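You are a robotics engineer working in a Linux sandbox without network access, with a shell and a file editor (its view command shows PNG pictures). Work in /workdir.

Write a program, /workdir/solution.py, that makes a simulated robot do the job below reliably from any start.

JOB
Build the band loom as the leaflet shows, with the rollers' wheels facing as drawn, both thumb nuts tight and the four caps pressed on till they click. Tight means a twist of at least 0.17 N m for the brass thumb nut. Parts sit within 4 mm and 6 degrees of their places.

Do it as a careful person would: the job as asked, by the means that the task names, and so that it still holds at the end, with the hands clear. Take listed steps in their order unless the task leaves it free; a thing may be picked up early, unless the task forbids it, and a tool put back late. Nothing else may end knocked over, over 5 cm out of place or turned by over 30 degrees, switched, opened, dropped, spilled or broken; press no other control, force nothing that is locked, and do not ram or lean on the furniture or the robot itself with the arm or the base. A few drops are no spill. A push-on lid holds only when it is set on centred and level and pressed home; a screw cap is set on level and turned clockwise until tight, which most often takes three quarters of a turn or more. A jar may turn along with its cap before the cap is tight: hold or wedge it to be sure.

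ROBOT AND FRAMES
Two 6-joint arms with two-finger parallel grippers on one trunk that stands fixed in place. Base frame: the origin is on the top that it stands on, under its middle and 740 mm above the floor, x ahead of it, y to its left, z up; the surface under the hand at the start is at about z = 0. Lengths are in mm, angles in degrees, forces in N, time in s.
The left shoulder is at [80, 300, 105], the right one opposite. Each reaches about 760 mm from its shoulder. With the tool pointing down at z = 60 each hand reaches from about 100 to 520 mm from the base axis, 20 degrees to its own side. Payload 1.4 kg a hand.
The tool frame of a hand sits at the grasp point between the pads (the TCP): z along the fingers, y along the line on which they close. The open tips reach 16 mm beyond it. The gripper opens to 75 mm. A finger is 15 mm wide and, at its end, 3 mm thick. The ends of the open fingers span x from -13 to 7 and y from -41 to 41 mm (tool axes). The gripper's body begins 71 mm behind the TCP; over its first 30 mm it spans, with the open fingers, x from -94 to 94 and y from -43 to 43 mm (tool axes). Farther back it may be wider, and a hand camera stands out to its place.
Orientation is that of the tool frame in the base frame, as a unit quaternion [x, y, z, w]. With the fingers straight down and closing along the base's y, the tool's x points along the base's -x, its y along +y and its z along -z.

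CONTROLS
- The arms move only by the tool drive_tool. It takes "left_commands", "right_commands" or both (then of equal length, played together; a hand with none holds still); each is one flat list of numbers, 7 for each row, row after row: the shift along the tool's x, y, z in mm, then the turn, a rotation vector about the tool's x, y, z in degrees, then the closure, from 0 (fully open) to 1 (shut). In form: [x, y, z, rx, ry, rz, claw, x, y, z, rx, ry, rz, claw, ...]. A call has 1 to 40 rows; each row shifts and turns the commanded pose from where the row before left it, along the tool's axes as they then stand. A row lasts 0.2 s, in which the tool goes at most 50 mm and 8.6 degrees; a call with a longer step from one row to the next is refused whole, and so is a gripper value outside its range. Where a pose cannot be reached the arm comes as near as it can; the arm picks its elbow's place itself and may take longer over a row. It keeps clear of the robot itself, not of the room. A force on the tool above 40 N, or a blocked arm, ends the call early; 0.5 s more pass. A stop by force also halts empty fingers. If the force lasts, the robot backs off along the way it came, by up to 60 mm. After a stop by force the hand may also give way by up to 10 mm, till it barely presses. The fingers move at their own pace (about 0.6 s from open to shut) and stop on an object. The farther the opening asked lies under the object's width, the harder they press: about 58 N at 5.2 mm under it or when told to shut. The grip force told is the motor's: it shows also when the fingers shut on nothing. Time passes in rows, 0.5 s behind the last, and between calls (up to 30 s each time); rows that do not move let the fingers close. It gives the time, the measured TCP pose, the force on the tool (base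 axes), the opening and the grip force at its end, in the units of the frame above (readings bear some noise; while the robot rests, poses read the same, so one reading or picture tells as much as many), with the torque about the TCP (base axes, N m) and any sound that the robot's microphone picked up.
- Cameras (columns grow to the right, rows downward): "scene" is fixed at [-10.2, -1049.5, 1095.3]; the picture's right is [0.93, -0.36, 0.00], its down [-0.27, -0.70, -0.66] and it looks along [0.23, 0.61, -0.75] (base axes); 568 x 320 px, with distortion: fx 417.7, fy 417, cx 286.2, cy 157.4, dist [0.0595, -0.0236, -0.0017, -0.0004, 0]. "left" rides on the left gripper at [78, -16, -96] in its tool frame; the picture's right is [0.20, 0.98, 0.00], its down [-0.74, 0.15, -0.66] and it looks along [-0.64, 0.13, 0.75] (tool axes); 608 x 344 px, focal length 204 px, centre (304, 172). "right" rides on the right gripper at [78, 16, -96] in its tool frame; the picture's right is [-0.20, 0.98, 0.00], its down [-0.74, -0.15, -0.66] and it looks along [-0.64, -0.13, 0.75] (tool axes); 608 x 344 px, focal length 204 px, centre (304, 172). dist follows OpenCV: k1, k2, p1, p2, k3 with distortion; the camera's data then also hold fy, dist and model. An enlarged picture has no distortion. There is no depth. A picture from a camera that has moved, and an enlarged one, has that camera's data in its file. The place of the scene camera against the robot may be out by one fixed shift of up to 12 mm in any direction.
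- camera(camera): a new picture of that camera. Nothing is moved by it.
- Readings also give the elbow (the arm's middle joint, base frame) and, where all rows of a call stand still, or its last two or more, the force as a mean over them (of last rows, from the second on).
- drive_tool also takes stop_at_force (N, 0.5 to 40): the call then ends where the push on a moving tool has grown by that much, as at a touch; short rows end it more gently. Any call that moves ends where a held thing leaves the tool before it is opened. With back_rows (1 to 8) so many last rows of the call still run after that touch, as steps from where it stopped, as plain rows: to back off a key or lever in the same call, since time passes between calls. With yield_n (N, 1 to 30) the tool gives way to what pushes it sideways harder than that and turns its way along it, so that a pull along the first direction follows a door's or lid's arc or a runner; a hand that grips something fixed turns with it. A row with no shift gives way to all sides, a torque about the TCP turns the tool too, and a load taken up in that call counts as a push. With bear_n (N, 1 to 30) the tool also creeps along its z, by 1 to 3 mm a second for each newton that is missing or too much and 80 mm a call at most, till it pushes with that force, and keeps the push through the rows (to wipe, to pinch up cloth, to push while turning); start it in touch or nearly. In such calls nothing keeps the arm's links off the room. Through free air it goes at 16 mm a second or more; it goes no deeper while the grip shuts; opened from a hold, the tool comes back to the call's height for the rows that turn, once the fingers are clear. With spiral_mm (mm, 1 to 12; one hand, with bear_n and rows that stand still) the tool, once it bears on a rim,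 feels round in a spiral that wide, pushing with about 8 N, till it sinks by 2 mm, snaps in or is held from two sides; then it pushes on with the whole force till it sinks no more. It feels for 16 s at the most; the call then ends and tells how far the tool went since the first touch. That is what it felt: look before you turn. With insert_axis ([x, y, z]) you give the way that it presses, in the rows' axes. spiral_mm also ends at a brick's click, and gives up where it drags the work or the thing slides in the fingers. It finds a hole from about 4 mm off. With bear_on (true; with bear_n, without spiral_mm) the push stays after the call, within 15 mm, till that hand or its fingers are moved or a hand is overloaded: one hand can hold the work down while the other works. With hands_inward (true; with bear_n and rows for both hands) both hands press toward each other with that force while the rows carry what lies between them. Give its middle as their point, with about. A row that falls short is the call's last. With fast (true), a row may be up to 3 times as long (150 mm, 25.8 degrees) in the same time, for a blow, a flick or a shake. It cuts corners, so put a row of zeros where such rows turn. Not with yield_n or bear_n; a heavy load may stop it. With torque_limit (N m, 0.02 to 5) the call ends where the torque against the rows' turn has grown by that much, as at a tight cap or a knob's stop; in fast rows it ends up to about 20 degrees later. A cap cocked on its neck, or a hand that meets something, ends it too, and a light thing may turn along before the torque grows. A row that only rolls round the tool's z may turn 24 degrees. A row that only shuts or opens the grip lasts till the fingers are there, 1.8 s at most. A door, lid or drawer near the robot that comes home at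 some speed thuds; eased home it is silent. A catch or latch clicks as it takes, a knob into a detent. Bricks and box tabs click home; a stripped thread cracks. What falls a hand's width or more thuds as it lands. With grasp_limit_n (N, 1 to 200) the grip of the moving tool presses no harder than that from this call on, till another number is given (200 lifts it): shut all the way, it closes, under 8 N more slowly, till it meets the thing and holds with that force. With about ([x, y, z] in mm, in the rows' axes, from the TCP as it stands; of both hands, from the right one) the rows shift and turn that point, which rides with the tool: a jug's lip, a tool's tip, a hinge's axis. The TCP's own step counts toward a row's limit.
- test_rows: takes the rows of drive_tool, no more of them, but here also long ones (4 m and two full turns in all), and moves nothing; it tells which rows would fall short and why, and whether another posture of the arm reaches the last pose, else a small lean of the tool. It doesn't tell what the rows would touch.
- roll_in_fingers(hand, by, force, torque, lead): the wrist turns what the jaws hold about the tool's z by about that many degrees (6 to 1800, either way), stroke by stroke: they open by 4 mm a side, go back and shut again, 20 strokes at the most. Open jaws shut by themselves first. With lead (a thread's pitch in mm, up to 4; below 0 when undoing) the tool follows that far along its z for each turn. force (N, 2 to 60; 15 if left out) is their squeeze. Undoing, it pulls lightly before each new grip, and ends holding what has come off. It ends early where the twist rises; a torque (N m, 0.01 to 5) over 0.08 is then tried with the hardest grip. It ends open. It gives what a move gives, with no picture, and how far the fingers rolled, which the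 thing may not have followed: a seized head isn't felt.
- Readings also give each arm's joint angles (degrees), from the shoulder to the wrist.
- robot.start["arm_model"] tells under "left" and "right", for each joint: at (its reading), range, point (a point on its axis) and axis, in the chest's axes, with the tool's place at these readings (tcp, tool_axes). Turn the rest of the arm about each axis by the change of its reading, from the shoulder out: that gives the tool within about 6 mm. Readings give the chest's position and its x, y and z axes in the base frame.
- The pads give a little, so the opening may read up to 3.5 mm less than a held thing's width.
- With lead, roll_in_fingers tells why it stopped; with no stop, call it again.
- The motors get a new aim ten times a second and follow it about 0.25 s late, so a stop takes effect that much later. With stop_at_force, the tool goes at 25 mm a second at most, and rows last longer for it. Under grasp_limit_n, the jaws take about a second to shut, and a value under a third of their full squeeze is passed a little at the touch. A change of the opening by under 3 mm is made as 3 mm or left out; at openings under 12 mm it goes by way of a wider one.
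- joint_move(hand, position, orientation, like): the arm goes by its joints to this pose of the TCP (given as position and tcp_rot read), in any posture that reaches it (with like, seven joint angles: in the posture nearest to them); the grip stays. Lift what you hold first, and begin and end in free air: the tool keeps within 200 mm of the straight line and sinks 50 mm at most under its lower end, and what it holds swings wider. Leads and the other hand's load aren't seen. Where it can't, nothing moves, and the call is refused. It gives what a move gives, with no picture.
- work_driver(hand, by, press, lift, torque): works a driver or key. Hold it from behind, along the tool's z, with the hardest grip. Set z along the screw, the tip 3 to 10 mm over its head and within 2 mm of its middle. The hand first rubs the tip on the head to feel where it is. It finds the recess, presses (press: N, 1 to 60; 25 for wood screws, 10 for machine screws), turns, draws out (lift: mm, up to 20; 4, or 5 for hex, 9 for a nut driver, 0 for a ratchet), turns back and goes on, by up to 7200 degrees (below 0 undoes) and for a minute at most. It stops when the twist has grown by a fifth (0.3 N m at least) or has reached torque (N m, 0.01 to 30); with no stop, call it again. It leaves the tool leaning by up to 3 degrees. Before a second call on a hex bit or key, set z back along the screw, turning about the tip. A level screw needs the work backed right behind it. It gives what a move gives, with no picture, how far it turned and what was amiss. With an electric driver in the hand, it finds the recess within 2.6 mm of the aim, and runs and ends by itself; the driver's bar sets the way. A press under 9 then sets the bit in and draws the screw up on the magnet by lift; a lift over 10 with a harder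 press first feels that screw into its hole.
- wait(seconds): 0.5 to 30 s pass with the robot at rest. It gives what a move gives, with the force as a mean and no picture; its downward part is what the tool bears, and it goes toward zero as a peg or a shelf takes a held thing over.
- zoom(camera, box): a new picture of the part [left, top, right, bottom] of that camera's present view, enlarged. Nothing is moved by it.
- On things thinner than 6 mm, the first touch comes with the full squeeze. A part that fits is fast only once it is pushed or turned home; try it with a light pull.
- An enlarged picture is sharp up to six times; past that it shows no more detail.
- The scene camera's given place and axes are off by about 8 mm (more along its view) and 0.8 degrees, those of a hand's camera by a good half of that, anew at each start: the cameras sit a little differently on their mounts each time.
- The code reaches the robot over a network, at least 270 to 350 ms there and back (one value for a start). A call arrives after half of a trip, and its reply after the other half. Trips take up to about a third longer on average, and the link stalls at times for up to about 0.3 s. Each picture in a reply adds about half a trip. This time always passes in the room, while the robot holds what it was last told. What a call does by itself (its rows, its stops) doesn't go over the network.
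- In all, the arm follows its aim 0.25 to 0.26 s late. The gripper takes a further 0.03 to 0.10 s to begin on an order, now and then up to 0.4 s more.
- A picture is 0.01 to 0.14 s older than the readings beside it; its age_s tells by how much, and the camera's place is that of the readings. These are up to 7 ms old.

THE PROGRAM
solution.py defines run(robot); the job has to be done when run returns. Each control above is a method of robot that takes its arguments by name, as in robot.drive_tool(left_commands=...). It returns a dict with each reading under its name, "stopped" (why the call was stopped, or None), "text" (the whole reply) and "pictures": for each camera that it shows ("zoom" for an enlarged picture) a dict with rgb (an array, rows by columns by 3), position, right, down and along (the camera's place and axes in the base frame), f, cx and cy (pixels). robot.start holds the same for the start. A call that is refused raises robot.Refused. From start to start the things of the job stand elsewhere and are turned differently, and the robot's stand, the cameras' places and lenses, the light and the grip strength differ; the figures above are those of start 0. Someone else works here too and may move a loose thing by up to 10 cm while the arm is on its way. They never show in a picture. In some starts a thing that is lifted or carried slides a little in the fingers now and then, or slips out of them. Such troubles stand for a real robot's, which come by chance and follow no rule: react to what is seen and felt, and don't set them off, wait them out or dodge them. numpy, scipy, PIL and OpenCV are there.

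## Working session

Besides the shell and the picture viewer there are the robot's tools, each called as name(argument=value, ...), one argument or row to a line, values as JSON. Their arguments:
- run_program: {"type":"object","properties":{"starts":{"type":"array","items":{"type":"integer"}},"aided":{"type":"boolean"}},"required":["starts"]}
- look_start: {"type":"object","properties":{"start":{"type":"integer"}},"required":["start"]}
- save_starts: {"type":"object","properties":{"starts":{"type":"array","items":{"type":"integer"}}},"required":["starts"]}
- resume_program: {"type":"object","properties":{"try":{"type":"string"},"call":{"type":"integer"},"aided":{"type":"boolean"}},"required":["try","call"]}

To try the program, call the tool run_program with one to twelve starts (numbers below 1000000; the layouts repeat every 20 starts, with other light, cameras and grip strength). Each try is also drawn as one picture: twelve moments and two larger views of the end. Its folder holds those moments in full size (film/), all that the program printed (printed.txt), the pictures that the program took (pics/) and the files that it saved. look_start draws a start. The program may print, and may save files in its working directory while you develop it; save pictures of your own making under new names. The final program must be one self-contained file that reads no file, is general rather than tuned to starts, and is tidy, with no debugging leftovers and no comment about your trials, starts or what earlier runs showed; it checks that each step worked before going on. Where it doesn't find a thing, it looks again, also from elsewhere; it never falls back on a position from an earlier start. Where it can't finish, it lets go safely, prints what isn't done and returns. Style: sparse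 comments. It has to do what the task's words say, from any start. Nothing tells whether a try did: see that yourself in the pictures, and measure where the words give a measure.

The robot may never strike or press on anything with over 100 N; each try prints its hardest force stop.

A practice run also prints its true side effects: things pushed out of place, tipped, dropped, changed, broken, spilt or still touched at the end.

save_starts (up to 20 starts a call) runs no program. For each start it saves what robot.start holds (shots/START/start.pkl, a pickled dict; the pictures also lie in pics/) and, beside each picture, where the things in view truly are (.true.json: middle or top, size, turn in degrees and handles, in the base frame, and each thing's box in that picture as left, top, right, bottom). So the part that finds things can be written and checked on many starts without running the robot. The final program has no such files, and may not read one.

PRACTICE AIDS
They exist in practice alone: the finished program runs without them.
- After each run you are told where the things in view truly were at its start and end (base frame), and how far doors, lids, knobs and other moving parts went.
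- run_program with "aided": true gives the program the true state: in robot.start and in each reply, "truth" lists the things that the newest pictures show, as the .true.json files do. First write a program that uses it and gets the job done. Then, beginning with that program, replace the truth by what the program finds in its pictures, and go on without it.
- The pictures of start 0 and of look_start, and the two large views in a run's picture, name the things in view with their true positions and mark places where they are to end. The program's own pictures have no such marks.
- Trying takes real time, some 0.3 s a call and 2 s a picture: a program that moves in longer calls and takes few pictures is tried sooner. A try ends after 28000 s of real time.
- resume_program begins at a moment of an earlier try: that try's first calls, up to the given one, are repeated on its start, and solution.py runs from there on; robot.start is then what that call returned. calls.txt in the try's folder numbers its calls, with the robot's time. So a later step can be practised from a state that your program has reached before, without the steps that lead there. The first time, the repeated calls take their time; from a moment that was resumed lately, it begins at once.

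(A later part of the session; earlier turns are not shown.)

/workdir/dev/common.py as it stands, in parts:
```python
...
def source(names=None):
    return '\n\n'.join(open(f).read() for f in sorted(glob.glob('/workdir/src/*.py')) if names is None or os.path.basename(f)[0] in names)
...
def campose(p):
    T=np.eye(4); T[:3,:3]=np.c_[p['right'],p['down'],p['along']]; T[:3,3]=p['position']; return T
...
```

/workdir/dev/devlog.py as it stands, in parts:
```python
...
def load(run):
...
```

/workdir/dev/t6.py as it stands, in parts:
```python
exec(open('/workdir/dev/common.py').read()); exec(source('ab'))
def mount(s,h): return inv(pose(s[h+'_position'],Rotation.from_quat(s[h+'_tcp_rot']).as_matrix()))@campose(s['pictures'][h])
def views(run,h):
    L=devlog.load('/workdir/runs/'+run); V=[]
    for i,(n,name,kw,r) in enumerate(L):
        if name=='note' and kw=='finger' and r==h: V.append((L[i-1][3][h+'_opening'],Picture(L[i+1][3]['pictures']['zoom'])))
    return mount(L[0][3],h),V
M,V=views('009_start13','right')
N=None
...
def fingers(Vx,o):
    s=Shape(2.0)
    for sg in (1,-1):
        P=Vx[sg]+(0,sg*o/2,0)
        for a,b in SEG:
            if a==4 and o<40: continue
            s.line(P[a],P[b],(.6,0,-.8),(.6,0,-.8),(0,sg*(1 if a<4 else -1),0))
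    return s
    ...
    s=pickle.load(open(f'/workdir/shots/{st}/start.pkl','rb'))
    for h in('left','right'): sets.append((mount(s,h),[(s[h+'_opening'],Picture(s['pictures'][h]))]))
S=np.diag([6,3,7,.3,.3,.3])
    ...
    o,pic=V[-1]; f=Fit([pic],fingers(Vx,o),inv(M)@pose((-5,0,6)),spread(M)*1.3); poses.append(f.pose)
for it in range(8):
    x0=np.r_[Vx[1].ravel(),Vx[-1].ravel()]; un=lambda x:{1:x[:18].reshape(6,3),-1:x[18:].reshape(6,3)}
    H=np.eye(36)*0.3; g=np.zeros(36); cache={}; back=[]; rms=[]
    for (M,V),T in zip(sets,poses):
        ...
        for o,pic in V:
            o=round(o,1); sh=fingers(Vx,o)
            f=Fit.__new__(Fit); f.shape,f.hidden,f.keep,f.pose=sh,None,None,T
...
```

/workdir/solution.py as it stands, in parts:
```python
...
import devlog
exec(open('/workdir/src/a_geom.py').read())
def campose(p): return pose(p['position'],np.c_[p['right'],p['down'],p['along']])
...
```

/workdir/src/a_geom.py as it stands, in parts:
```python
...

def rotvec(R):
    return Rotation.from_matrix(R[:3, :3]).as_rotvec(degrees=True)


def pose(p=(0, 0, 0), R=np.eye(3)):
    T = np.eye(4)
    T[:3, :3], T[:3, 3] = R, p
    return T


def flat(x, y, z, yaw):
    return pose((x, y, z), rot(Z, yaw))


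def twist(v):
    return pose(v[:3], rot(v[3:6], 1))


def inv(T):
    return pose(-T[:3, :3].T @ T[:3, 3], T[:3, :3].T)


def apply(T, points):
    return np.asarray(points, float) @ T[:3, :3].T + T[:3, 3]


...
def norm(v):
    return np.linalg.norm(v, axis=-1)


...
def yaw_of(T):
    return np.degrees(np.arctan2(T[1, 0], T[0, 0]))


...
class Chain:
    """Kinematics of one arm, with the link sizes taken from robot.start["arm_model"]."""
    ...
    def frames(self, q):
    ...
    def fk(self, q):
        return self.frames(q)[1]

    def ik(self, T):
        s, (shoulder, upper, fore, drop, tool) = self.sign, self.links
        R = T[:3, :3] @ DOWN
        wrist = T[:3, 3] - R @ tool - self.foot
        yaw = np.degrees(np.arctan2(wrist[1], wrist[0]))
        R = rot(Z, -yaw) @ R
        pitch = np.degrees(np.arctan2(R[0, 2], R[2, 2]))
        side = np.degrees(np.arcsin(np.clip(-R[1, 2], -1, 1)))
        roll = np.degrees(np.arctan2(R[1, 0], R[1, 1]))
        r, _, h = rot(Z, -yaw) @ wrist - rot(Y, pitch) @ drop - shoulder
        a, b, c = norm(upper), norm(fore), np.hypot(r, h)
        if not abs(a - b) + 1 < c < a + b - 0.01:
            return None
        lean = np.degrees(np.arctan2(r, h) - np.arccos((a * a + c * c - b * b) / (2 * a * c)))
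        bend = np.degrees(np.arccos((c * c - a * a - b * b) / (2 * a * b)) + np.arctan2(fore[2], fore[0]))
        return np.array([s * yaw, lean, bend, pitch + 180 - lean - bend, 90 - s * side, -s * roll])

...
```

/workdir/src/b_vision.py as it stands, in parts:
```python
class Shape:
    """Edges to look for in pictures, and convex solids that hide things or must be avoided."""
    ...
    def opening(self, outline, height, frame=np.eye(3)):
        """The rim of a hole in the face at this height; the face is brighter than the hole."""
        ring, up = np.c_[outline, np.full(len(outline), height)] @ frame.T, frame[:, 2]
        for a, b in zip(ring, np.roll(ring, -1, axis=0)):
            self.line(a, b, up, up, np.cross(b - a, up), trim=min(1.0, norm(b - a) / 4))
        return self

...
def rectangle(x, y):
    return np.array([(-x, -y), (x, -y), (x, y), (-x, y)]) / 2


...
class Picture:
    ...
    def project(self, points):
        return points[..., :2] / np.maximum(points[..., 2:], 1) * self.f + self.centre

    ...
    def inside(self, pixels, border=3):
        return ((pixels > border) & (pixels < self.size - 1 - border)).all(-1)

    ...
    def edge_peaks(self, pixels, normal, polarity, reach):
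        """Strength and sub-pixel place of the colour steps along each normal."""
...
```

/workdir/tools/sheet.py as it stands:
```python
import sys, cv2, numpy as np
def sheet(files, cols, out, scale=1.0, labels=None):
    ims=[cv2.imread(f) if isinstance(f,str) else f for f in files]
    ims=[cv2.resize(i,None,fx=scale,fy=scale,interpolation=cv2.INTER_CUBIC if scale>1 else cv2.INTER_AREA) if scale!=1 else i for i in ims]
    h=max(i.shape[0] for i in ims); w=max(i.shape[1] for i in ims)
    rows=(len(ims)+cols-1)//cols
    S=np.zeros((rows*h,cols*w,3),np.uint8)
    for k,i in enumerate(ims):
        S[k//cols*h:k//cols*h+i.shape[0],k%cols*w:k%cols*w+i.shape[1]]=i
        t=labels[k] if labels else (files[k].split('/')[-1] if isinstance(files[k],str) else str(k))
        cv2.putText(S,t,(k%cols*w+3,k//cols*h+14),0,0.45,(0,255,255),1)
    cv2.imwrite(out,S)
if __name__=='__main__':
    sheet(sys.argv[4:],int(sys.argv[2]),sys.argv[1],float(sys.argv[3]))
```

View /workdir/view/a.png

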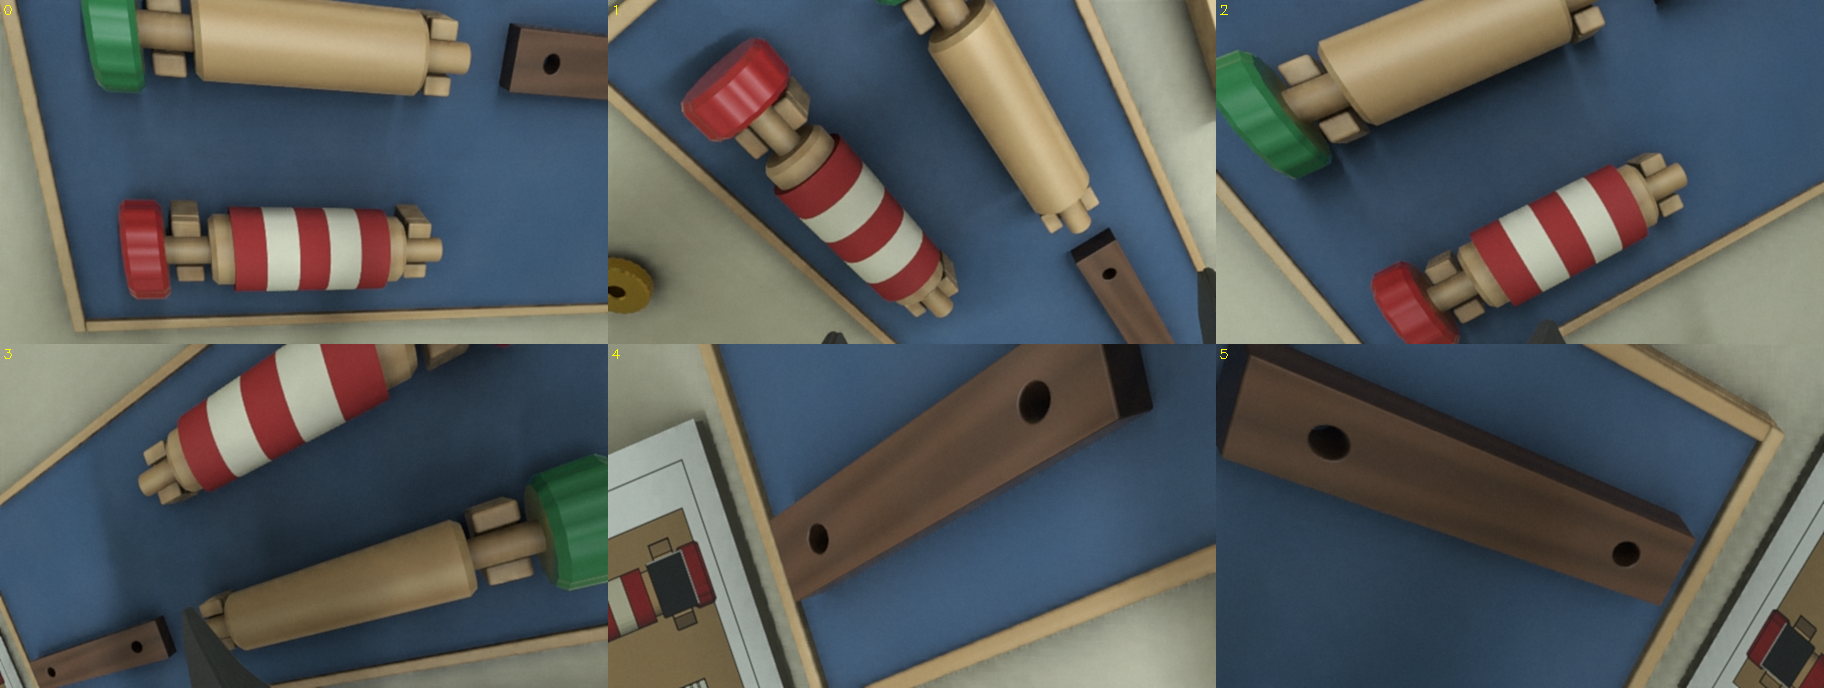

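View /workdir/view/b.png

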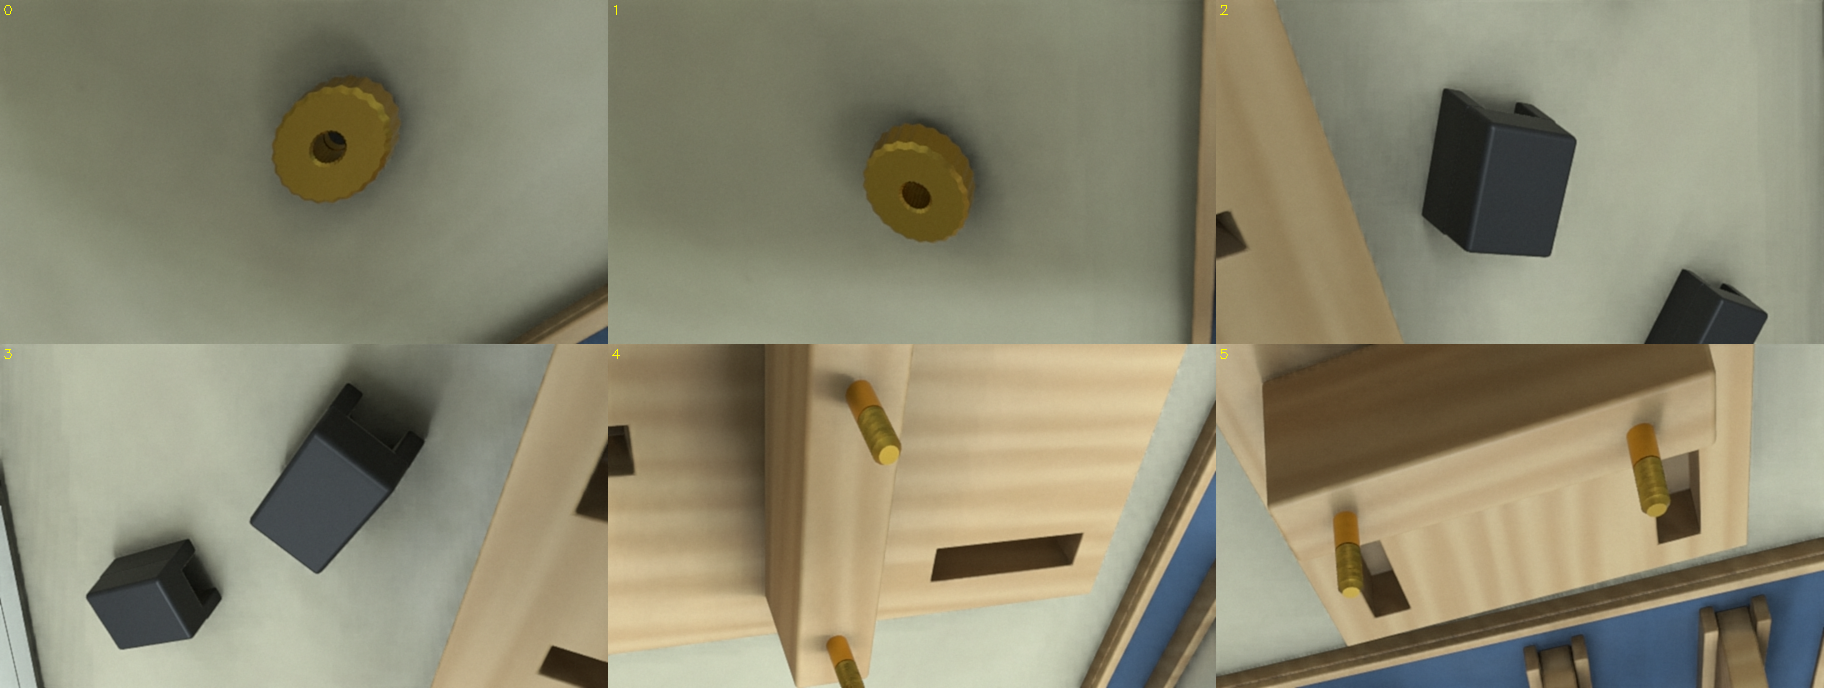

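View /workdir/view/c.png

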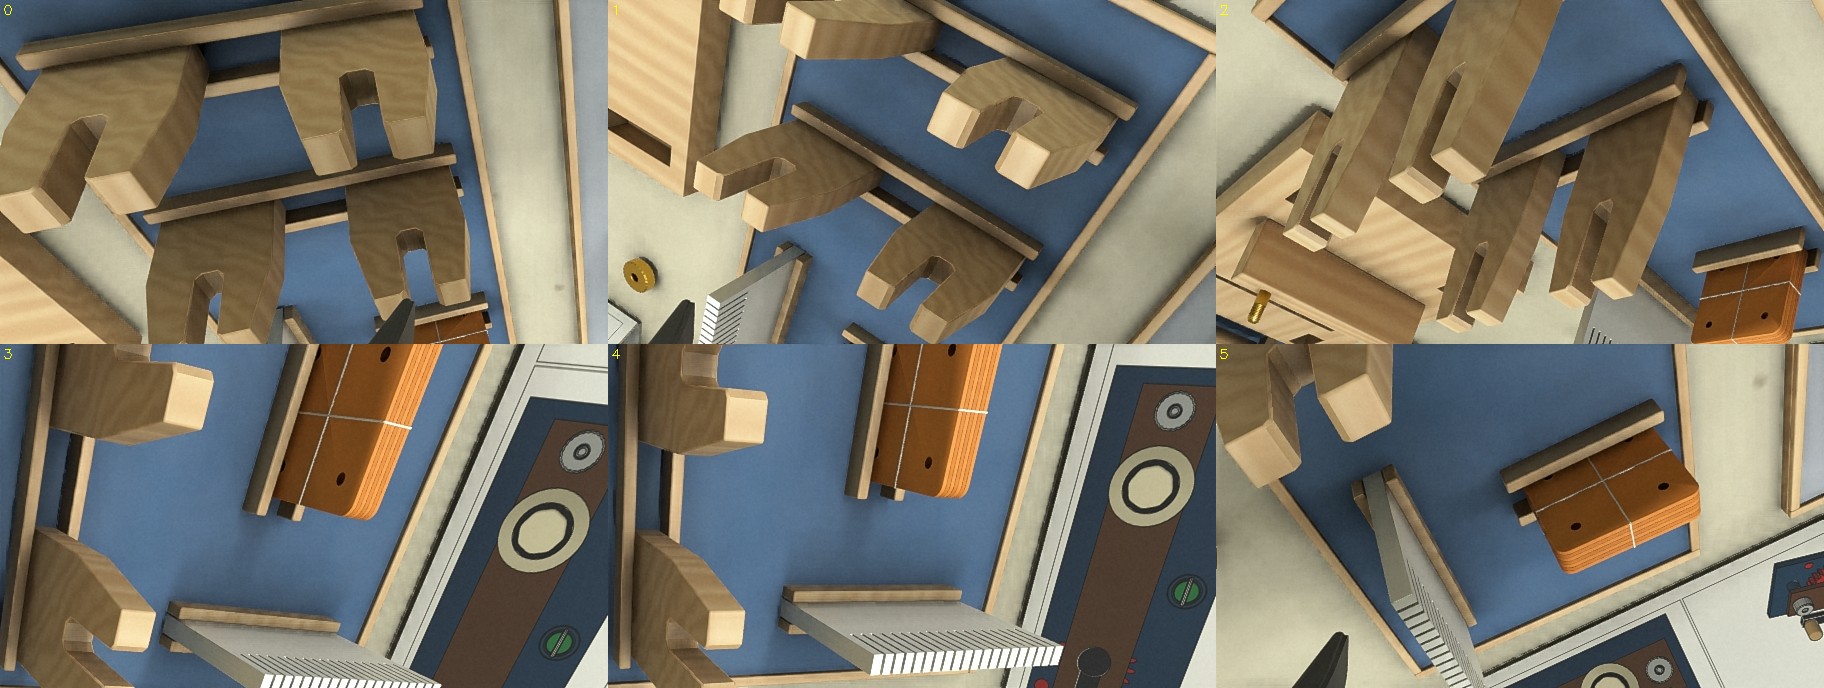

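```bash
cd /workdir && python3 - <<'EOF'
s=open('dev/t6.py').read()
# mirror left-hand data into right-hand frame: flip picture and mount
s=s.replace("def mount(s,h): return inv(","def mount0(s,h): return inv(")
s=s.replace("def views(run,h):","""def mount(s,h):
    M=mount0(s,h)
    return M if h=='right' else np.diag([1,-1,1,1.])@M@np.diag([-1,1,1,1.])
def Pic(p,h):
    if h=='left': p={**p,'rgb':np.ascontiguousarray(p['rgb'][:,::-1]),'cx':p['rgb'].shape[1]-p['cx']}
    return Picture(p)
def views(run,h):""")
s=s.replace("Picture(L[i+1][3]['pictures']['zoom'])","Pic(L[i+1][3]['pictures']['zoom'],h)").replace("Picture(s['pictures'][h])","Pic(s['pictures'][h],h)")
open('dev/t6b.py','w').write(s)
EOF
python3 dev/t6b.py
```

```text
{1: array([[ 12.36,   1.84,   1.33],
       [ 13.3 ,   7.32, -26.78],
       [ 12.29,  24.06, -66.05],
       [ 15.49,  23.27, -74.98],
       [  3.49,  -0.54,  -0.22],
       [-51.88,   2.27, -53.09]]), -1: array([[ 11.85,  -1.19,   2.55],
       [ 12.61,  -5.85, -25.33],
       [ 19.26, -16.64, -63.4 ],
       [ 13.72, -21.68, -69.43],
       [  0.1 ,  -0.17,   3.17],
       [-46.97,  -2.87, -50.21]])}
0 [1.55 1.5  1.21] 0.81 1.55 [ 6.16  0.94 -8.    0.03 -0.03 -0.09] [3.43 1.96 4.16 0.24 0.18 0.21]
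1 [0.92 0.87 0.87] 0.47 0.92 [ 0.06  0.12 -0.15 -0.01  0.   -0.08] [3.46 2.01 4.14 0.24 0.18 0.21]
2 [0.89 0.84 0.84] 0.41 0.89 [-0.04  0.08 -0.07 -0.01  0.   -0.08] [3.47 1.99 4.12 0.24 0.17 0.22]
3 [0.89 0.84 0.83] 0.41 0.89 [-0.05  0.06 -0.08 -0.01  0.   -0.08] [3.47 2.01 4.12 0.23 0.17 0.21]
4 [0.68 0.67 0.66] 0.25 0.68 [-0.06  0.04 -0.06  0.01  0.   -0.02] [3.46 1.93 4.08 0.23 0.16 0.19]
5 [0.63 0.64 0.62] 0.24 0.64 [-0.04  0.03 -0.09 -0.    0.   -0.01] [3.46 1.9  4.08 0.23 0.16 0.19]
6 [0.59 0.62 0.61] 0.23 0.62 [-0.02  0.03 -0.12 -0.01  0.   -0.01] [3.46 1.89 4.08 0.23 0.16 0.2 ]
7 [0.58 0.61 0.61] 0.23 0.61 [-0.01  0.04 -0.13 -0.01  0.   -0.01] [3.46 1.88 4.08 0.23 0.16 0.2 ]
[[7.1, 2.4, 10.4], [7.6, 6.5, -14.5], [8.1, 23.4, -55.7], [7.3, 23.6, -66.4], [-6.3, -0.8, 12.5], [-58.6, 2.6, -43.5]] [[7.4, -1.8, 11.2], [7.6, -6.0, -14.2], [7.8, -20.9, -50.2], [3.8, -25.2, -55.7], [-7.4, 0.1, 13.1], [-54.6, -2.5, -40.1]]
[[-5.28 -0.6  10.84 -0.02 -0.12 -0.34]
 [-1.8  -1.96  1.31 -0.25  0.06 -0.04]
 [ 6.26 -0.08 -4.3   0.15 -0.1  -0.25]
 [ 0.67 -0.73 -0.74  0.03  0.26  0.1 ]
 [-0.42  0.09 -1.76  0.29  0.17  0.18]
 [ 0.73 -1.1  -2.06  0.17 -0.06  0.08]
 [ 4.31  0.15 -4.96  0.12 -0.11  0.12]]
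[2.01 2.54 4.65]
```

View /workdir/view/a.png

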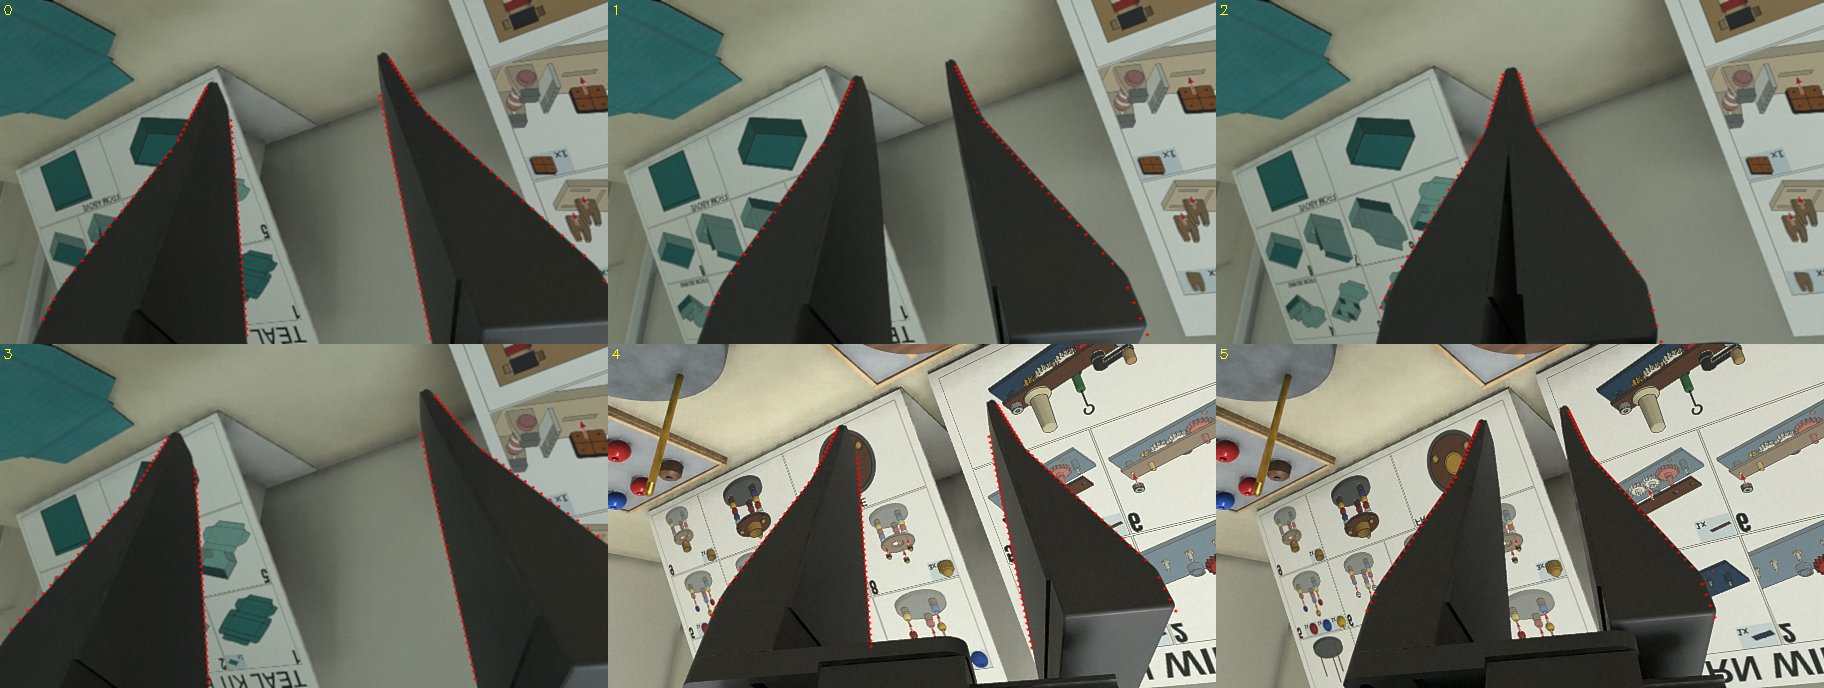

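```bash
cd /workdir && cat >> dev/t6b.py <<'EOF'
for (M,V),T in list(zip(sets,poses))[:3]:
    for o,pic in V:
        out=[]
        for sg in (1,-1):
            P=Vx[sg]+(0,sg*o/2,0)
            for a,b in [(0,1),(1,2),(4,5)]:
                t=np.linspace(.1,.9,24)[:,None]; p=apply(T,P[a]+t*(P[b]-P[a])); pix=pic.project(p); d=pix[-1]-pix[0]; n=np.array([-d[1],d[0]])/norm(d); n*=np.sign(n[0])
                ok=pic.inside(pix)
                if ok.sum()<5 or (a==4 and o<20): out.append('    -      '); continue
                st,pl=pic.edge_peaks(pix[ok],np.tile(n,(ok.sum(),1)),np.zeros(ok.sum()),5); k=st.argmax(1); r=pl[np.arange(len(k)),k]
                h=len(r)//2; out.append('%5.1f/%5.1f'%(np.median(r[:h]),np.median(r[h:])))
        print(o,out)
EOF
python3 dev/t6b.py | tail -12
```

```text
50.0 ['  0.8/  0.9', '  0.6/  0.5', ' -0.3/ -0.0', ' -0.5/ -0.6', ' -0.2/ -0.4', '  0.1/ -0.0']
26.0 ['  2.0/  2.3', '  2.0/  2.5', ' -0.0/ -0.1', ' -1.6/ -1.8', ' -1.4/ -1.7', '  0.3/ -0.3']
0.0 [' -0.4/ -0.1', ' -0.4/ -0.3', '    -      ', '  0.5/  0.3', '  0.6/  0.4', '    -      ']
75.0 [' -0.3/ -0.6', ' -0.9/ -1.1', ' -0.3/ -0.0', '  0.4/  0.3', '  0.7/  0.8', '  0.2/  0.1']
49.9 ['  0.7/  0.8', '  0.4/  0.4', ' -0.0/  0.1', ' -0.5/ -0.7', ' -0.3/ -0.5', '  0.2/ -0.0']
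26.0 ['  1.8/  1.9', '  1.6/  2.0', ' -0.1/ -0.1', ' -1.3/ -1.6', ' -1.3/ -1.6', '  0.3/ -0.2']
0.0 [' -0.5/ -0.2', ' -0.6/ -0.4', '    -      ', '  0.6/  0.4', '  0.6/  0.3', '    -      ']
74.8 [' -0.5/ -0.7', ' -0.9/ -1.3', ' -0.3/ -0.1', '  0.4/  0.6', '  0.3/  0.6', '  0.4/  0.1']
50.0 ['  0.4/  0.6', '  0.2/  0.4', ' -0.4/ -0.0', ' -0.5/ -0.8', ' -0.2/ -0.5', '  0.2/  0.0']
26.0 ['  1.4/  1.7', '  1.3/  1.8', '  2.3/  4.1', ' -1.3/ -1.6', ' -1.1/ -1.6', '  0.2/ -0.0']
0.0 [' -0.8/ -0.6', ' -1.1/ -0.8', '    -      ', '  0.4/  0.2', '  0.6/  0.3', '    -      ']
74.4 [' -0.4/ -0.4', ' -0.7/ -0.7', ' -0.3/  0.0', '  0.4/  0.4', '  0.4/  0.6', '  0.2/  0.1']
```

```bash
cd /workdir && sed -i "s/if name=='note' and kw=='finger' and r==h: V.append((L\[i-1\]\[3\]\[h+'_opening'\],/if name=='note' and kw=='finger' and r==h: V.append((L[i-1][3][h+'_opening'] or -2.6,/" dev/t6b.py && sed -i 's/for it in range(8):/for it in range(14):/; s/H=np.eye(36)\*0.3/H=np.eye(36)*0.1/' dev/t6b.py && sed -i 's/        for o,pic in V:\n            o=round/XX/' dev/t6b.py && python3 - <<'EOF'
s=open('/workdir/dev/t6b.py').read()
s=s.replace("            o=round(o,1); sh=","            if o<0: continue\n            o=round(o,1); sh=").replace("if a==4 and o<40: continue","if a==4 and o<40: continue")
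open('/workdir/dev/t6b.py','w').write(s)
EOF
python3 dev/t6b.py | tail -24
```

```text
11 [0.24 0.27 0.28] 0.21 0.33 [-0.02  0.03 -0.15 -0.    0.    0.01] [3.53 2.13 4.11 0.22 0.16 0.17]
12 [0.24 0.27 0.28] 0.21 0.33 [-0.03  0.03 -0.15 -0.    0.    0.01] [3.53 2.13 4.11 0.22 0.16 0.17]
13 [0.24 0.27 0.28] 0.21 0.32 [-0.03  0.02 -0.14 -0.01  0.    0.01] [3.53 2.13 4.11 0.22 0.16 0.17]
[[5.0, 3.3, 11.7], [5.5, 7.3, -12.0], [5.6, 24.9, -54.3], [4.4, 25.4, -65.8], [-6.2, -0.8, 13.3], [-58.3, 2.5, -43.0]] [[5.5, -3.4, 12.8], [5.9, -7.5, -12.1], [5.8, -23.1, -49.1], [3.8, -25.3, -57.6], [-7.4, -0.0, 13.5], [-54.7, -2.7, -39.8]]
[[-5.09 -0.24 11.21  0.08 -0.22 -0.19]
 [-1.66 -1.78  1.43 -0.19  0.03  0.04]
 [ 6.17  0.44 -4.3   0.22  0.08 -0.02]
 [ 0.71 -0.93 -0.72 -0.01  0.25  0.07]
 [-0.4   0.02 -1.77  0.3   0.16  0.17]
 [ 0.69 -1.19 -2.11  0.16 -0.04  0.09]
 [ 4.36  0.35 -4.96  0.18 -0.12  0.2 ]]
[2.24 2.63 4.68]
50.0 ['  0.0/  0.1', ' -0.0/ -0.0', ' -0.3/ -0.0', '  0.0/ -0.2', '  0.1/  0.1', '  0.2/  0.0']
26.0 [' -0.0/  0.1', ' -0.1/ -0.0', ' -0.1/ -0.1', ' -0.0/ -0.1', '  0.1/  0.0', '  0.6/ -0.1']
-2.6 ['  0.6/  0.9', '  0.7/  0.9', '    -      ', ' -0.5/ -0.8', ' -0.5/ -0.7', '    -      ']
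75.0 ['  0.1/ -0.0', '  0.0/  0.0', ' -0.3/  0.0', ' -0.0/ -0.2', '  0.1/ -0.0', '  0.2/ -0.0']
49.9 ['  0.1/  0.1', '  0.1/  0.1', ' -0.1/  0.1', ' -0.0/ -0.1', '  0.0/ -0.1', '  0.2/ -0.0']
26.0 [' -0.1/ -0.0', ' -0.1/ -0.1', ' -0.3/ -0.1', '  0.1/ -0.0', ' -0.0/  0.0', '  0.4/ -0.0']
-2.6 ['  0.4/  0.8', '  0.7/  0.9', '    -      ', ' -0.4/ -0.7', ' -0.5/ -0.8', '    -      ']
74.8 [' -0.0/ -0.1', '  0.0/ -0.1', ' -0.3/ -0.1', '  0.1/  0.2', ' -0.2/  0.0', '  0.3/  0.0']
50.0 ['  0.0/  0.1', ' -0.0/ -0.0', ' -0.4/ -0.1', ' -3.0/ -0.6', '  0.1/  0.1', '  0.2/  0.0']
26.0 [' -0.0/  0.1', ' -0.1/ -0.0', '  2.2/  4.0', ' -0.0/ -0.2', '  0.1/  0.1', '  0.3/  0.1']
-2.6 ['  0.4/  0.8', '  0.3/  0.8', '    -      ', ' -0.6/ -0.7', ' -0.4/ -0.5', '    -      ']
74.4 ['  0.1/  0.2', '  0.0/  0.0', ' -0.3/ -0.1', ' -0.1/ -0.0', ' -0.1/  0.0', '  0.2/  0.0']
```

```bash
cd /workdir && cat dev/t5.py | head -70; python3 - <<'EOF'
import pickle,json,glob,numpy as np
for st in range(20):
    T={}
    for f in glob.glob(f'/workdir/shots/{st}/pics/*.true.json'):
        d=json.load(open(f)); d=d if isinstance(d,list) else d.get('things',d)
        for t in d: T[(t['name'],tuple(t['centre']))]=t
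    comb=[t for t in T.values() if 'comb' in t['name']]
    if not comb: print(st,'no comb'); continue
    c=comb[0]; a=np.radians(c['yaw']); R=np.array([[np.cos(a),np.sin(a)],[-np.sin(a),np.cos(a)]])
    rel=lambda t:tuple((R@(np.array(t['centre'][:2])-c['centre'][:2])).round().astype(int).tolist())
    print(st,c['centre'][:2],c['yaw'],sorted(rel(t) for t in T.values() if 'loom post' in t['name']),[rel(t) for t in T.values() if 'pack' in t['name']],[(t['centre'][:2],t['yaw']) for t in T.values() if 'green cloth' in t['name']])
EOF
```

```text
exec(open('/workdir/dev/common.py').read()); exec(source('ab'))
def vec(A,B): return np.r_[B[:3,3]-A[:3,3],rotvec(B@inv(A))]
for run in ('008_start7','008_start11'):
    out=pickle.load(open(f'/workdir/view/{run}b.pkl','rb')); s=devlog.load('/workdir/runs/'+run)[0][3]
    ch={h:Chain(s['arm_model'][h],np.array(s['chest position'])) for h in('left','right')}
    M={h:inv(pose(s[h+'_position'],Rotation.from_quat(s[h+'_tcp_rot']).as_matrix()))@campose(s['pictures'][h]) for h in ch}
    data=[]; prev={h:np.delete(s['arm_model'][h]['at'],2) for h in ch}
    for h,r,qc,d,T,sc,cov in out:
        C=campose(d); q=ch[h].ik(C@inv(M[h])); pts,_=ch[h].frames(q)
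        rad=norm((pts-ch[h].foot)[:,:2]); g=np.array([0,rad[4]-rad[1],rad[4]-rad[2],(rad[4]+rad[5])/2-rad[3],0,0])/300
        data.append((h,q,np.clip(q-prev[h],-1,1),g,T,np.linalg.cholesky(np.linalg.inv(cov*0.3+np.diag([.1,.1,.1,.04,.04,.04])**2)).T)); prev[h]=q
    names=['off','mount','play','sag','gain','foot','sin','cos']
    SG=dict(off=[3]*6,mount=[4,4,4,.6,.6,.6],play=[.5]*6,sag=[1]*6,gain=[1]*6,foot=[20,20,20,1,1,0.01],sin=[1]*6,cos=[1]*6,big=[30,30,30,3,3,3])
    for use in (['off','mount','play'],['off','big','play'],['off','mount','play','foot'],['off','mount','play','sag'],['off','mount','play','sag','gain'],['off','big','play','sag','foot']):
        def res(x,raw=False):
            B=flat(x[0],x[1],2,x[2]); o=[]
            for h,q,sg,g,T,W in data:
                p=dict.fromkeys(names+['big'],np.zeros(6)); p.update(zip(use,x[4:].reshape(2,-1,6)[int(h=='right')]))
                Tt=twist(p['foot'])@ch[h].fk(q+p['off']+p['play']*sg+p['sag']*g+p['gain']*(q-(0,30,80,70,90,0))/60)@twist(p['mount']+p['big']); C=Tt@M[h]
                T=pose(T[:3,3]*(1+x[3]/100),T[:3,:3])
                E=inv(T)@inv(C)@B; e=np.r_[E[:3,3],rotvec(E)]
                if raw==1: e=vec(Tt,B@inv(T)@inv(M[h]))
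                if raw==2: e=vec(ch[h].fk(q),Tt)
                o.append(e if raw else W@e)
            if raw: return np.array(o)
            return np.r_[np.concatenate(o),(x[4:].reshape(2,-1,6)/np.array([SG[u] for u in use])).ravel(),x[3]/1]
        sol=least_squares(res,np.r_[300,-100,-90,0,np.zeros(12*len(use))],method='lm',max_nfev=500); e=res(sol.x,1)
        print(run,use,'cost %.0f'%sol.cost,'base',sol.x[:4],'rms',np.sqrt((e**2).mean(0)))
        if len(use)>3 and use[-1] in('sag','foot'):
            for k in range(2): print('  ',sol.x[4:].reshape(2,-1,6)[k].round(2).tolist())
            print('   tcp err',res(sol.x,2)[:26].mean(0),res(sol.x,2)[26:].mean(0))
0 [441.0, 59.0] -94.0 [(-89, -110), (-88, -176), (-6, -175), (-6, -110)] [(-84, -11)] [([326.0, -438.0], -90.0)]
1 [420.0, 101.0] -98.0 [(-88, -176), (-88, -110), (-7, -176), (-7, -110)] [(-84, -11)] [([326.0, -388.0], -90.0)]
2 [437.0, 69.0] -94.0 [(-90, -175), (-90, -110), (-8, -175), (-7, -110)] [(-84, -10)] [([326.0, -438.0], -90.0)]
3 [413.0, 71.0] -91.0 [(-90, -175), (-90, -110), (-8, -175), (-8, -110)] [(-84, -9)] [([326.0, -438.0], -90.0)]
4 [429.0, 124.0] -92.0 [(-90, -174), (-89, -109), (-8, -174), (-7, -110)] [(-84, -9)] [([326.0, -388.0], -90.0)]
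5 [436.0, 249.0] -87.0 [(-89, -176), (-89, -110), (-7, -175), (-7, -110)] [(-85, -11)] [([312.0, -271.0], -106.0)]
6 [416.0, 145.0] -94.0 [(-89, -110), (-88, -176), (-6, -175), (-6, -110)] [(-84, -10)] [([245.0, -327.0], -89.0)]
7 [364.0, 106.0] -90.0 [(-90, -175), (-89, -110), (-8, -175), (-7, -110)] [(-84, -10)] [([276.0, -388.0], -90.0)]
8 [329.0, 70.0] -89.0 [(-90, -174), (-90, -109), (-8, -175), (-8, -110)] [] [([225.0, -437.0], -92.0)]
9 [433.0, 171.0] -92.0 [(-89, -174), (-89, -109), (-7, -174)] [(-84, -9)] [([316.0, -336.0], -89.0)]
10 [430.0, 59.0] -96.0 [(-88, -111), (-87, -176), (-6, -176), (-6, -110)] [(-83, -11)] [([309.0, -426.0], -93.0)]
11 [430.0, 161.0] -93.0 [(-89, -175), (-89, -110), (-7, -176), (-7, -111)] [(-84, -10)] [([326.0, -338.0], -90.0)]
12 [413.0, 180.0] -91.0 [(-89, -111), (-88, -176), (-7, -110), (-6, -175)] [(-85, -10)] [([314.0, -339.0], -87.0)]
13 [442.0, 155.0] -92.0 [(-89, -174), (-89, -109), (-7, -109)] [(-84, -9)] [([326.0, -338.0], -90.0)]
14 [427.0, 213.0] -95.0 [(-90, -174), (-90, -109), (-8, -174), (-8, -109)] [(-84, -9)] [([326.0, -288.0], -90.0)]
15 [346.0, 116.0] -90.0 [(-89, -175), (-89, -110), (-7, -175), (-7, -110)] [(-84, -10)] [([195.0, -421.0], -83.0)]
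16 [369.0, 123.0] -92.0 [(-90, -174), (-89, -109), (-8, -174), (-7, -109)] [(-84, -9)] [([276.0, -388.0], -90.0)]
17 [446.0, 70.0] -92.0 [(-90, -174), (-89, -109), (-8, -174), (-7, -109)] [(-85, -9)] [([307.0, -439.0], -90.0)]
18 [426.0, 226.0] -93.0 [(-88, -175), (-88, -110), (-6, -175), (-6, -109)] [(-84, -10)] [([326.0, -288.0], -90.0)]
19 [413.0, 57.0] -96.0 [(-89, -175), (-89, -110), (-8, -176), (-8, -110)] [(-83, -10)] [([244.0, -498.0], -74.0)]
```

```bash
cd /workdir && python3 - <<'EOF'
s=open('src/a_geom.py').read()
s=s.replace('''def inv(T):''','''def untwist(T):
    return np.r_[T[:3, 3], rotvec(T)]


def adjoint(T):
    """Carries a twist from the frame T into its parent."""
    A = np.kron(np.eye(2), T[:3, :3])
    A[:3, 3:] = np.radians(np.cross(T[:3, 3], T[:3, :3].T).T)
    return A


def inv(T):''')
s=s.replace('''def rotvec(R):
    return Rotation.from_matrix(R[:3, :3]).as_rotvec(degrees=True)
''','''def rotvec(R):
    return Rotation.from_matrix(R[:3, :3]).as_rotvec(degrees=True)
''')
s=s.replace('''    def ik(self, T):''','''    def jacobian(self, q):
        """Twist of the tool, in its own frame, for one degree of each joint."""
        back = inv(self.fk(q))
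        return np.array([untwist(back @ self.fk(q + 0.01 * e)) for e in np.eye(6)]).T / 0.01

    def ik(self, T):''')
s+='''

class Kinematics:
    """Where a tool truly is at given joint readings: the chain, corrected by fitted errors.

    The errors are the foot's place, the joints' zeros, their play, their sag and the tool's seat."""
    SPREAD = np.array([(18, 18, 8, 1, 1, 1), (2.5, 1.5, 1.5, 4, 4, 2), (0.15, 0.03, 0.03, 0.03, 0.06, 0.06),
                       (0.01, 0.4, 0.5, 0.4, 0.01, 0.01), (0.7, 0.7, 1.5, 0.2, 0.2, 0.2)]).ravel()

    def __init__(self, chain):
        self.chain = chain
        self.set(np.zeros(30))

    def set(self, x):
        self.x = x
        foot, self.zero, self.play, self.sag, seat = (x * self.SPREAD).reshape(5, 6)
        self.foot, self.seat = pose(self.chain.foot) @ twist(foot) @ pose(-self.chain.foot), twist(seat)

    def levers(self, q):
        r = norm((self.chain.frames(q)[0] - self.chain.foot)[:, :2])
        return np.array([0, r[4] - r[1], r[4] - r[2], (r[4] + r[5]) / 2 - r[3], 0, 0]) / 300

    def true_angles(self, q, way):
        return q + self.zero + self.play * way + self.sag * self.levers(q)

    def tool(self, q, way=0):
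        return self.foot @ self.chain.fk(self.true_angles(q, way)) @ self.seat

    def angles(self, T, way=0):
        q = self.chain.ik(inv(self.foot) @ T @ inv(self.seat))
        return None if q is None else 2 * (q - self.zero) - self.true_angles(q - self.zero, way) + self.zero

    def slopes(self, q, way):
        """Twist of the tool, in its own frame, for one unit of each error."""
        J = self.chain.jacobian(self.true_angles(q, way))
        foot = adjoint(inv(self.tool(q, way)) @ pose(self.chain.foot))
        return np.c_[foot, J, J * way, J * self.levers(q), np.eye(6)] * self.SPREAD


class Calibration:
    """Fits both arms' errors and the place of the loom's base to all views of that base."""
    FLOOR = np.diag([0.3, 0.3, 0.3, 0.08, 0.08, 0.08]) ** 2

    def __init__(self, arms, base):
        self.arms, self.base, self.views, self.cov = arms, base, [], np.eye(63)

    def slopes(self, arm, q, way, in_tool):
        J = np.zeros((6, 63))
        k = 30 * self.arms.index(arm)
        J[:, k:k + 30] = adjoint(inv(in_tool)) @ arm.slopes(q, way)
        J[(0, 1, 5), (60, 61, 62)] = (-30, -30, -5)
        return J

    def doubt(self, arm, q, way):
        """Covariance of the base's place as the tool would see it now."""
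        J = self.slopes(arm, q, way, inv(arm.tool(q, way)) @ self.base)
        return J @ self.cov @ J.T + self.FLOOR

    def add(self, arm, q, way, in_tool, cov):
        self.views.append((arm, q, way, in_tool, np.linalg.inv(np.linalg.cholesky(0.5 * cov + self.FLOOR))))
        for _ in range(3 if len(self.views) < 16 else 1):
            H, g = np.eye(63), np.r_[self.arms[0].x, self.arms[1].x, 0, 0, 0]
            for arm, q, way, in_tool, W in self.views:
                J = W @ self.slopes(arm, q, way, in_tool)
                r = W @ untwist(inv(self.base) @ arm.tool(q, way) @ in_tool)
                weight = 1 / (1 + r @ r / 30) if len(self.views) > 15 else 1
                H, g = H + weight * J.T @ J, g + weight * J.T @ r
            self.cov = np.linalg.inv(H)
            step = -self.cov @ g
            for k, arm in enumerate(self.arms):
                arm.set(arm.x + step[30 * k:30 * k + 30])
            self.base = self.base @ flat(30 * step[60], 30 * step[61], 0, 5 * step[62])
'''
open('src/a_geom.py','w').write(s)
EOF
cat > src/c_parts.py <<'EOF'
ALONG_Y = np.array([X, Z, -Y]).T
POST_SLOTS = [(x, y) for x in (-135, 135) for y in (46, -46)]


def finger_edges(opening):
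    shape = Shape(2.0)
    outer = np.array([(5.3, 3.35, 12), (5.7, 7.4, -12), (5.7, 23.3, -50.2)]) + Y * opening / 2
    inner = np.array([(-6.8, -0.4, 13.4), (-56.5, 2.6, -41.4)]) + Y * opening / 2
    for side in (1, -1):
        for line, out in ((outer[:2], side), (outer[1:], side), (inner, -side)):
            shape.line(*line * (1, side, 1), (0.6, 0, -0.8), (0.6, 0, -0.8), out * Y)
    return shape


def base_shape():
    shape = Shape(4.0).box(344, 132, 0, 22).box(22, 100, 22, 62, (-66, 0))
    for at in POST_SLOTS:
        shape.opening(rectangle(50.6, 12.6) + at, 22)
    return shape.opening(rectangle(58.8, 12.7) + (8, 0), 22).opening(rectangle(8.6, 90.6) + (74, 0), 22)
EOF
cat > dev/t8.py <<'EOF'
exec(open('/workdir/dev/common.py').read()); exec(source('abc'))
import time
def mount0(s,h): return inv(pose(s[h+'_position'],Rotation.from_quat(s[h+'_tcp_rot']).as_matrix()))@campose(s['pictures'][h])
def fit_mount(M,pic,o):
    S=adjoint(M)@np.diag([2.5,2.7,5,.3,.3,.3])
    f=Fit([pic],finger_edges(o),inv(M),S); return inv(f.pose),f.score
if __name__=='__main__':
  for run in ('008_start7','008_start11'):
    out=pickle.load(open(f'/workdir/view/{run}b.pkl','rb')); s=devlog.load('/workdir/runs/'+run)[0][3]
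    K={h:Kinematics(Chain(s['arm_model'][h],np.array(s['chest position']))) for h in('left','right')}
    M0={h:mount0(s,h) for h in K}; M={h:fit_mount(M0[h],Picture(s['pictures'][h]),75)[0] for h in K}
    cal=Calibration([K['left'],K['right']],flat(300,-120,0,-90)); prev={h:np.delete(s['arm_model'][h]['at'],2) for h in K}
    t=time.time(); pred=[]
    for h,r,qc,d,T,sc,cov in out:
        q=K[h].chain.ik(campose(d)@inv(M0[h])); way=np.clip(q-prev[h],-1,1); prev[h]=q; T=T@pose((0,0,-2))
        e=untwist(inv(K[h].tool(q,way))@cal.base@inv(M[h]@T)); pred.append((norm(e[:3]),norm(e[3:])))
        cal.add(K[h],q,way,M[h]@T,cov)
    print(run,time.time()-t,cal.base[:3,3],yaw_of(cal.base)); print(np.array(pred).T.round(1))
    for h in K: print(h,(K[h].x*K[h].SPREAD).reshape(5,6).round(2).tolist())
EOF
python3 dev/t8.py; grep -n "box\|opening" dev/t4.py | head
```

```text
008_start7 1.7399981021881104 [ 288.91 -141.98    0.  ] -90.26151271060178
[[28.7 11.5  2.9  1.1  1.8  0.5  2.9  2.1  0.7  0.8  0.8  0.4  0.5  0.8  0.6  0.5  1.2  0.9  0.2  0.6  1.2  0.5  1.4  1.1  0.6  0.7 15.4  6.8  3.7  1.8  1.2  1.5  0.8
   1.7  2.   0.4  0.9  1.7  1.1  1.4]
 [ 3.6  2.   0.6  0.3  0.4  0.2  0.3  0.4  0.1  0.1  0.3  0.5  0.2  0.2  0.1  0.2  0.3  0.3  0.1  0.2  0.3  0.1  0.4  0.3  0.2  0.1  3.9  0.3  0.4  0.4  0.1  0.3  0.5
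   0.2  0.3  0.1  0.1  0.5  0.1  0.3]]
left [[-7.25, -1.98, -7.77, 0.98, 0.12, -0.05], [-0.21, -0.67, -0.92, -2.75, -0.16, -0.61], [-0.16, 0.0, -0.03, -0.01, -0.05, -0.04], [0.0, 0.06, 0.01, 0.18, 0.0, 0.0], [-0.38, 0.22, -1.98, -0.02, 0.02, -0.01]]
right [[24.28, -2.94, -14.76, -0.8, -0.35, -0.44], [-0.76, -0.8, -0.29, 3.74, -3.19, -0.7], [-0.16, -0.01, -0.02, -0.02, -0.03, -0.05], [0.0, 0.26, 0.7, 0.17, 0.0, 0.0], [0.86, 0.05, -4.72, 0.18, 0.06, -0.01]]
008_start11 1.712951421737671 [344.29 -91.53   0.  ] -89.22223038782138
[[41.4  4.9  3.7  1.3  0.5  0.4  0.5  0.7  1.1  1.4  0.3  0.5  0.6  0.5  0.8  0.5  0.8  0.6  0.4  0.6  0.9  1.   0.5  1.7  0.5  0.2 40.1  3.9  1.6  2.6  1.9  2.8  0.9
   1.   0.5  0.7  0.8  1.3  1.1  2.1]
 [ 4.6  0.2  0.7  0.1  0.2  0.1  0.2  0.1  0.2  0.2  0.2  0.1  0.1  0.1  0.1  0.   0.5  0.1  0.1  0.1  0.2  0.2  0.1  0.3  0.3  0.2  2.7  0.4  0.4  0.3  0.7  0.5  0.1
   0.2  0.2  0.1  0.1  0.3  0.2  0.5]]
left [[7.55, -10.34, -10.07, 0.32, -0.78, 0.07], [-0.28, -0.51, -0.15, -0.41, 2.05, -0.23], [-0.15, -0.0, -0.01, 0.0, -0.04, -0.02], [0.0, 0.34, 0.44, 0.04, 0.0, 0.0], [-0.6, -0.33, -1.67, -0.11, 0.15, 0.02]]
right [[1.1, -0.04, -7.72, 0.05, -0.34, 0.0], [1.15, -1.01, 0.09, -4.07, 1.61, -2.33], [-0.14, -0.01, -0.0, -0.02, -0.06, -0.04], [0.0, 0.66, 0.36, 0.14, 0.0, 0.0], [-0.92, 0.47, -2.19, 0.27, -0.0, -0.05]]
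```

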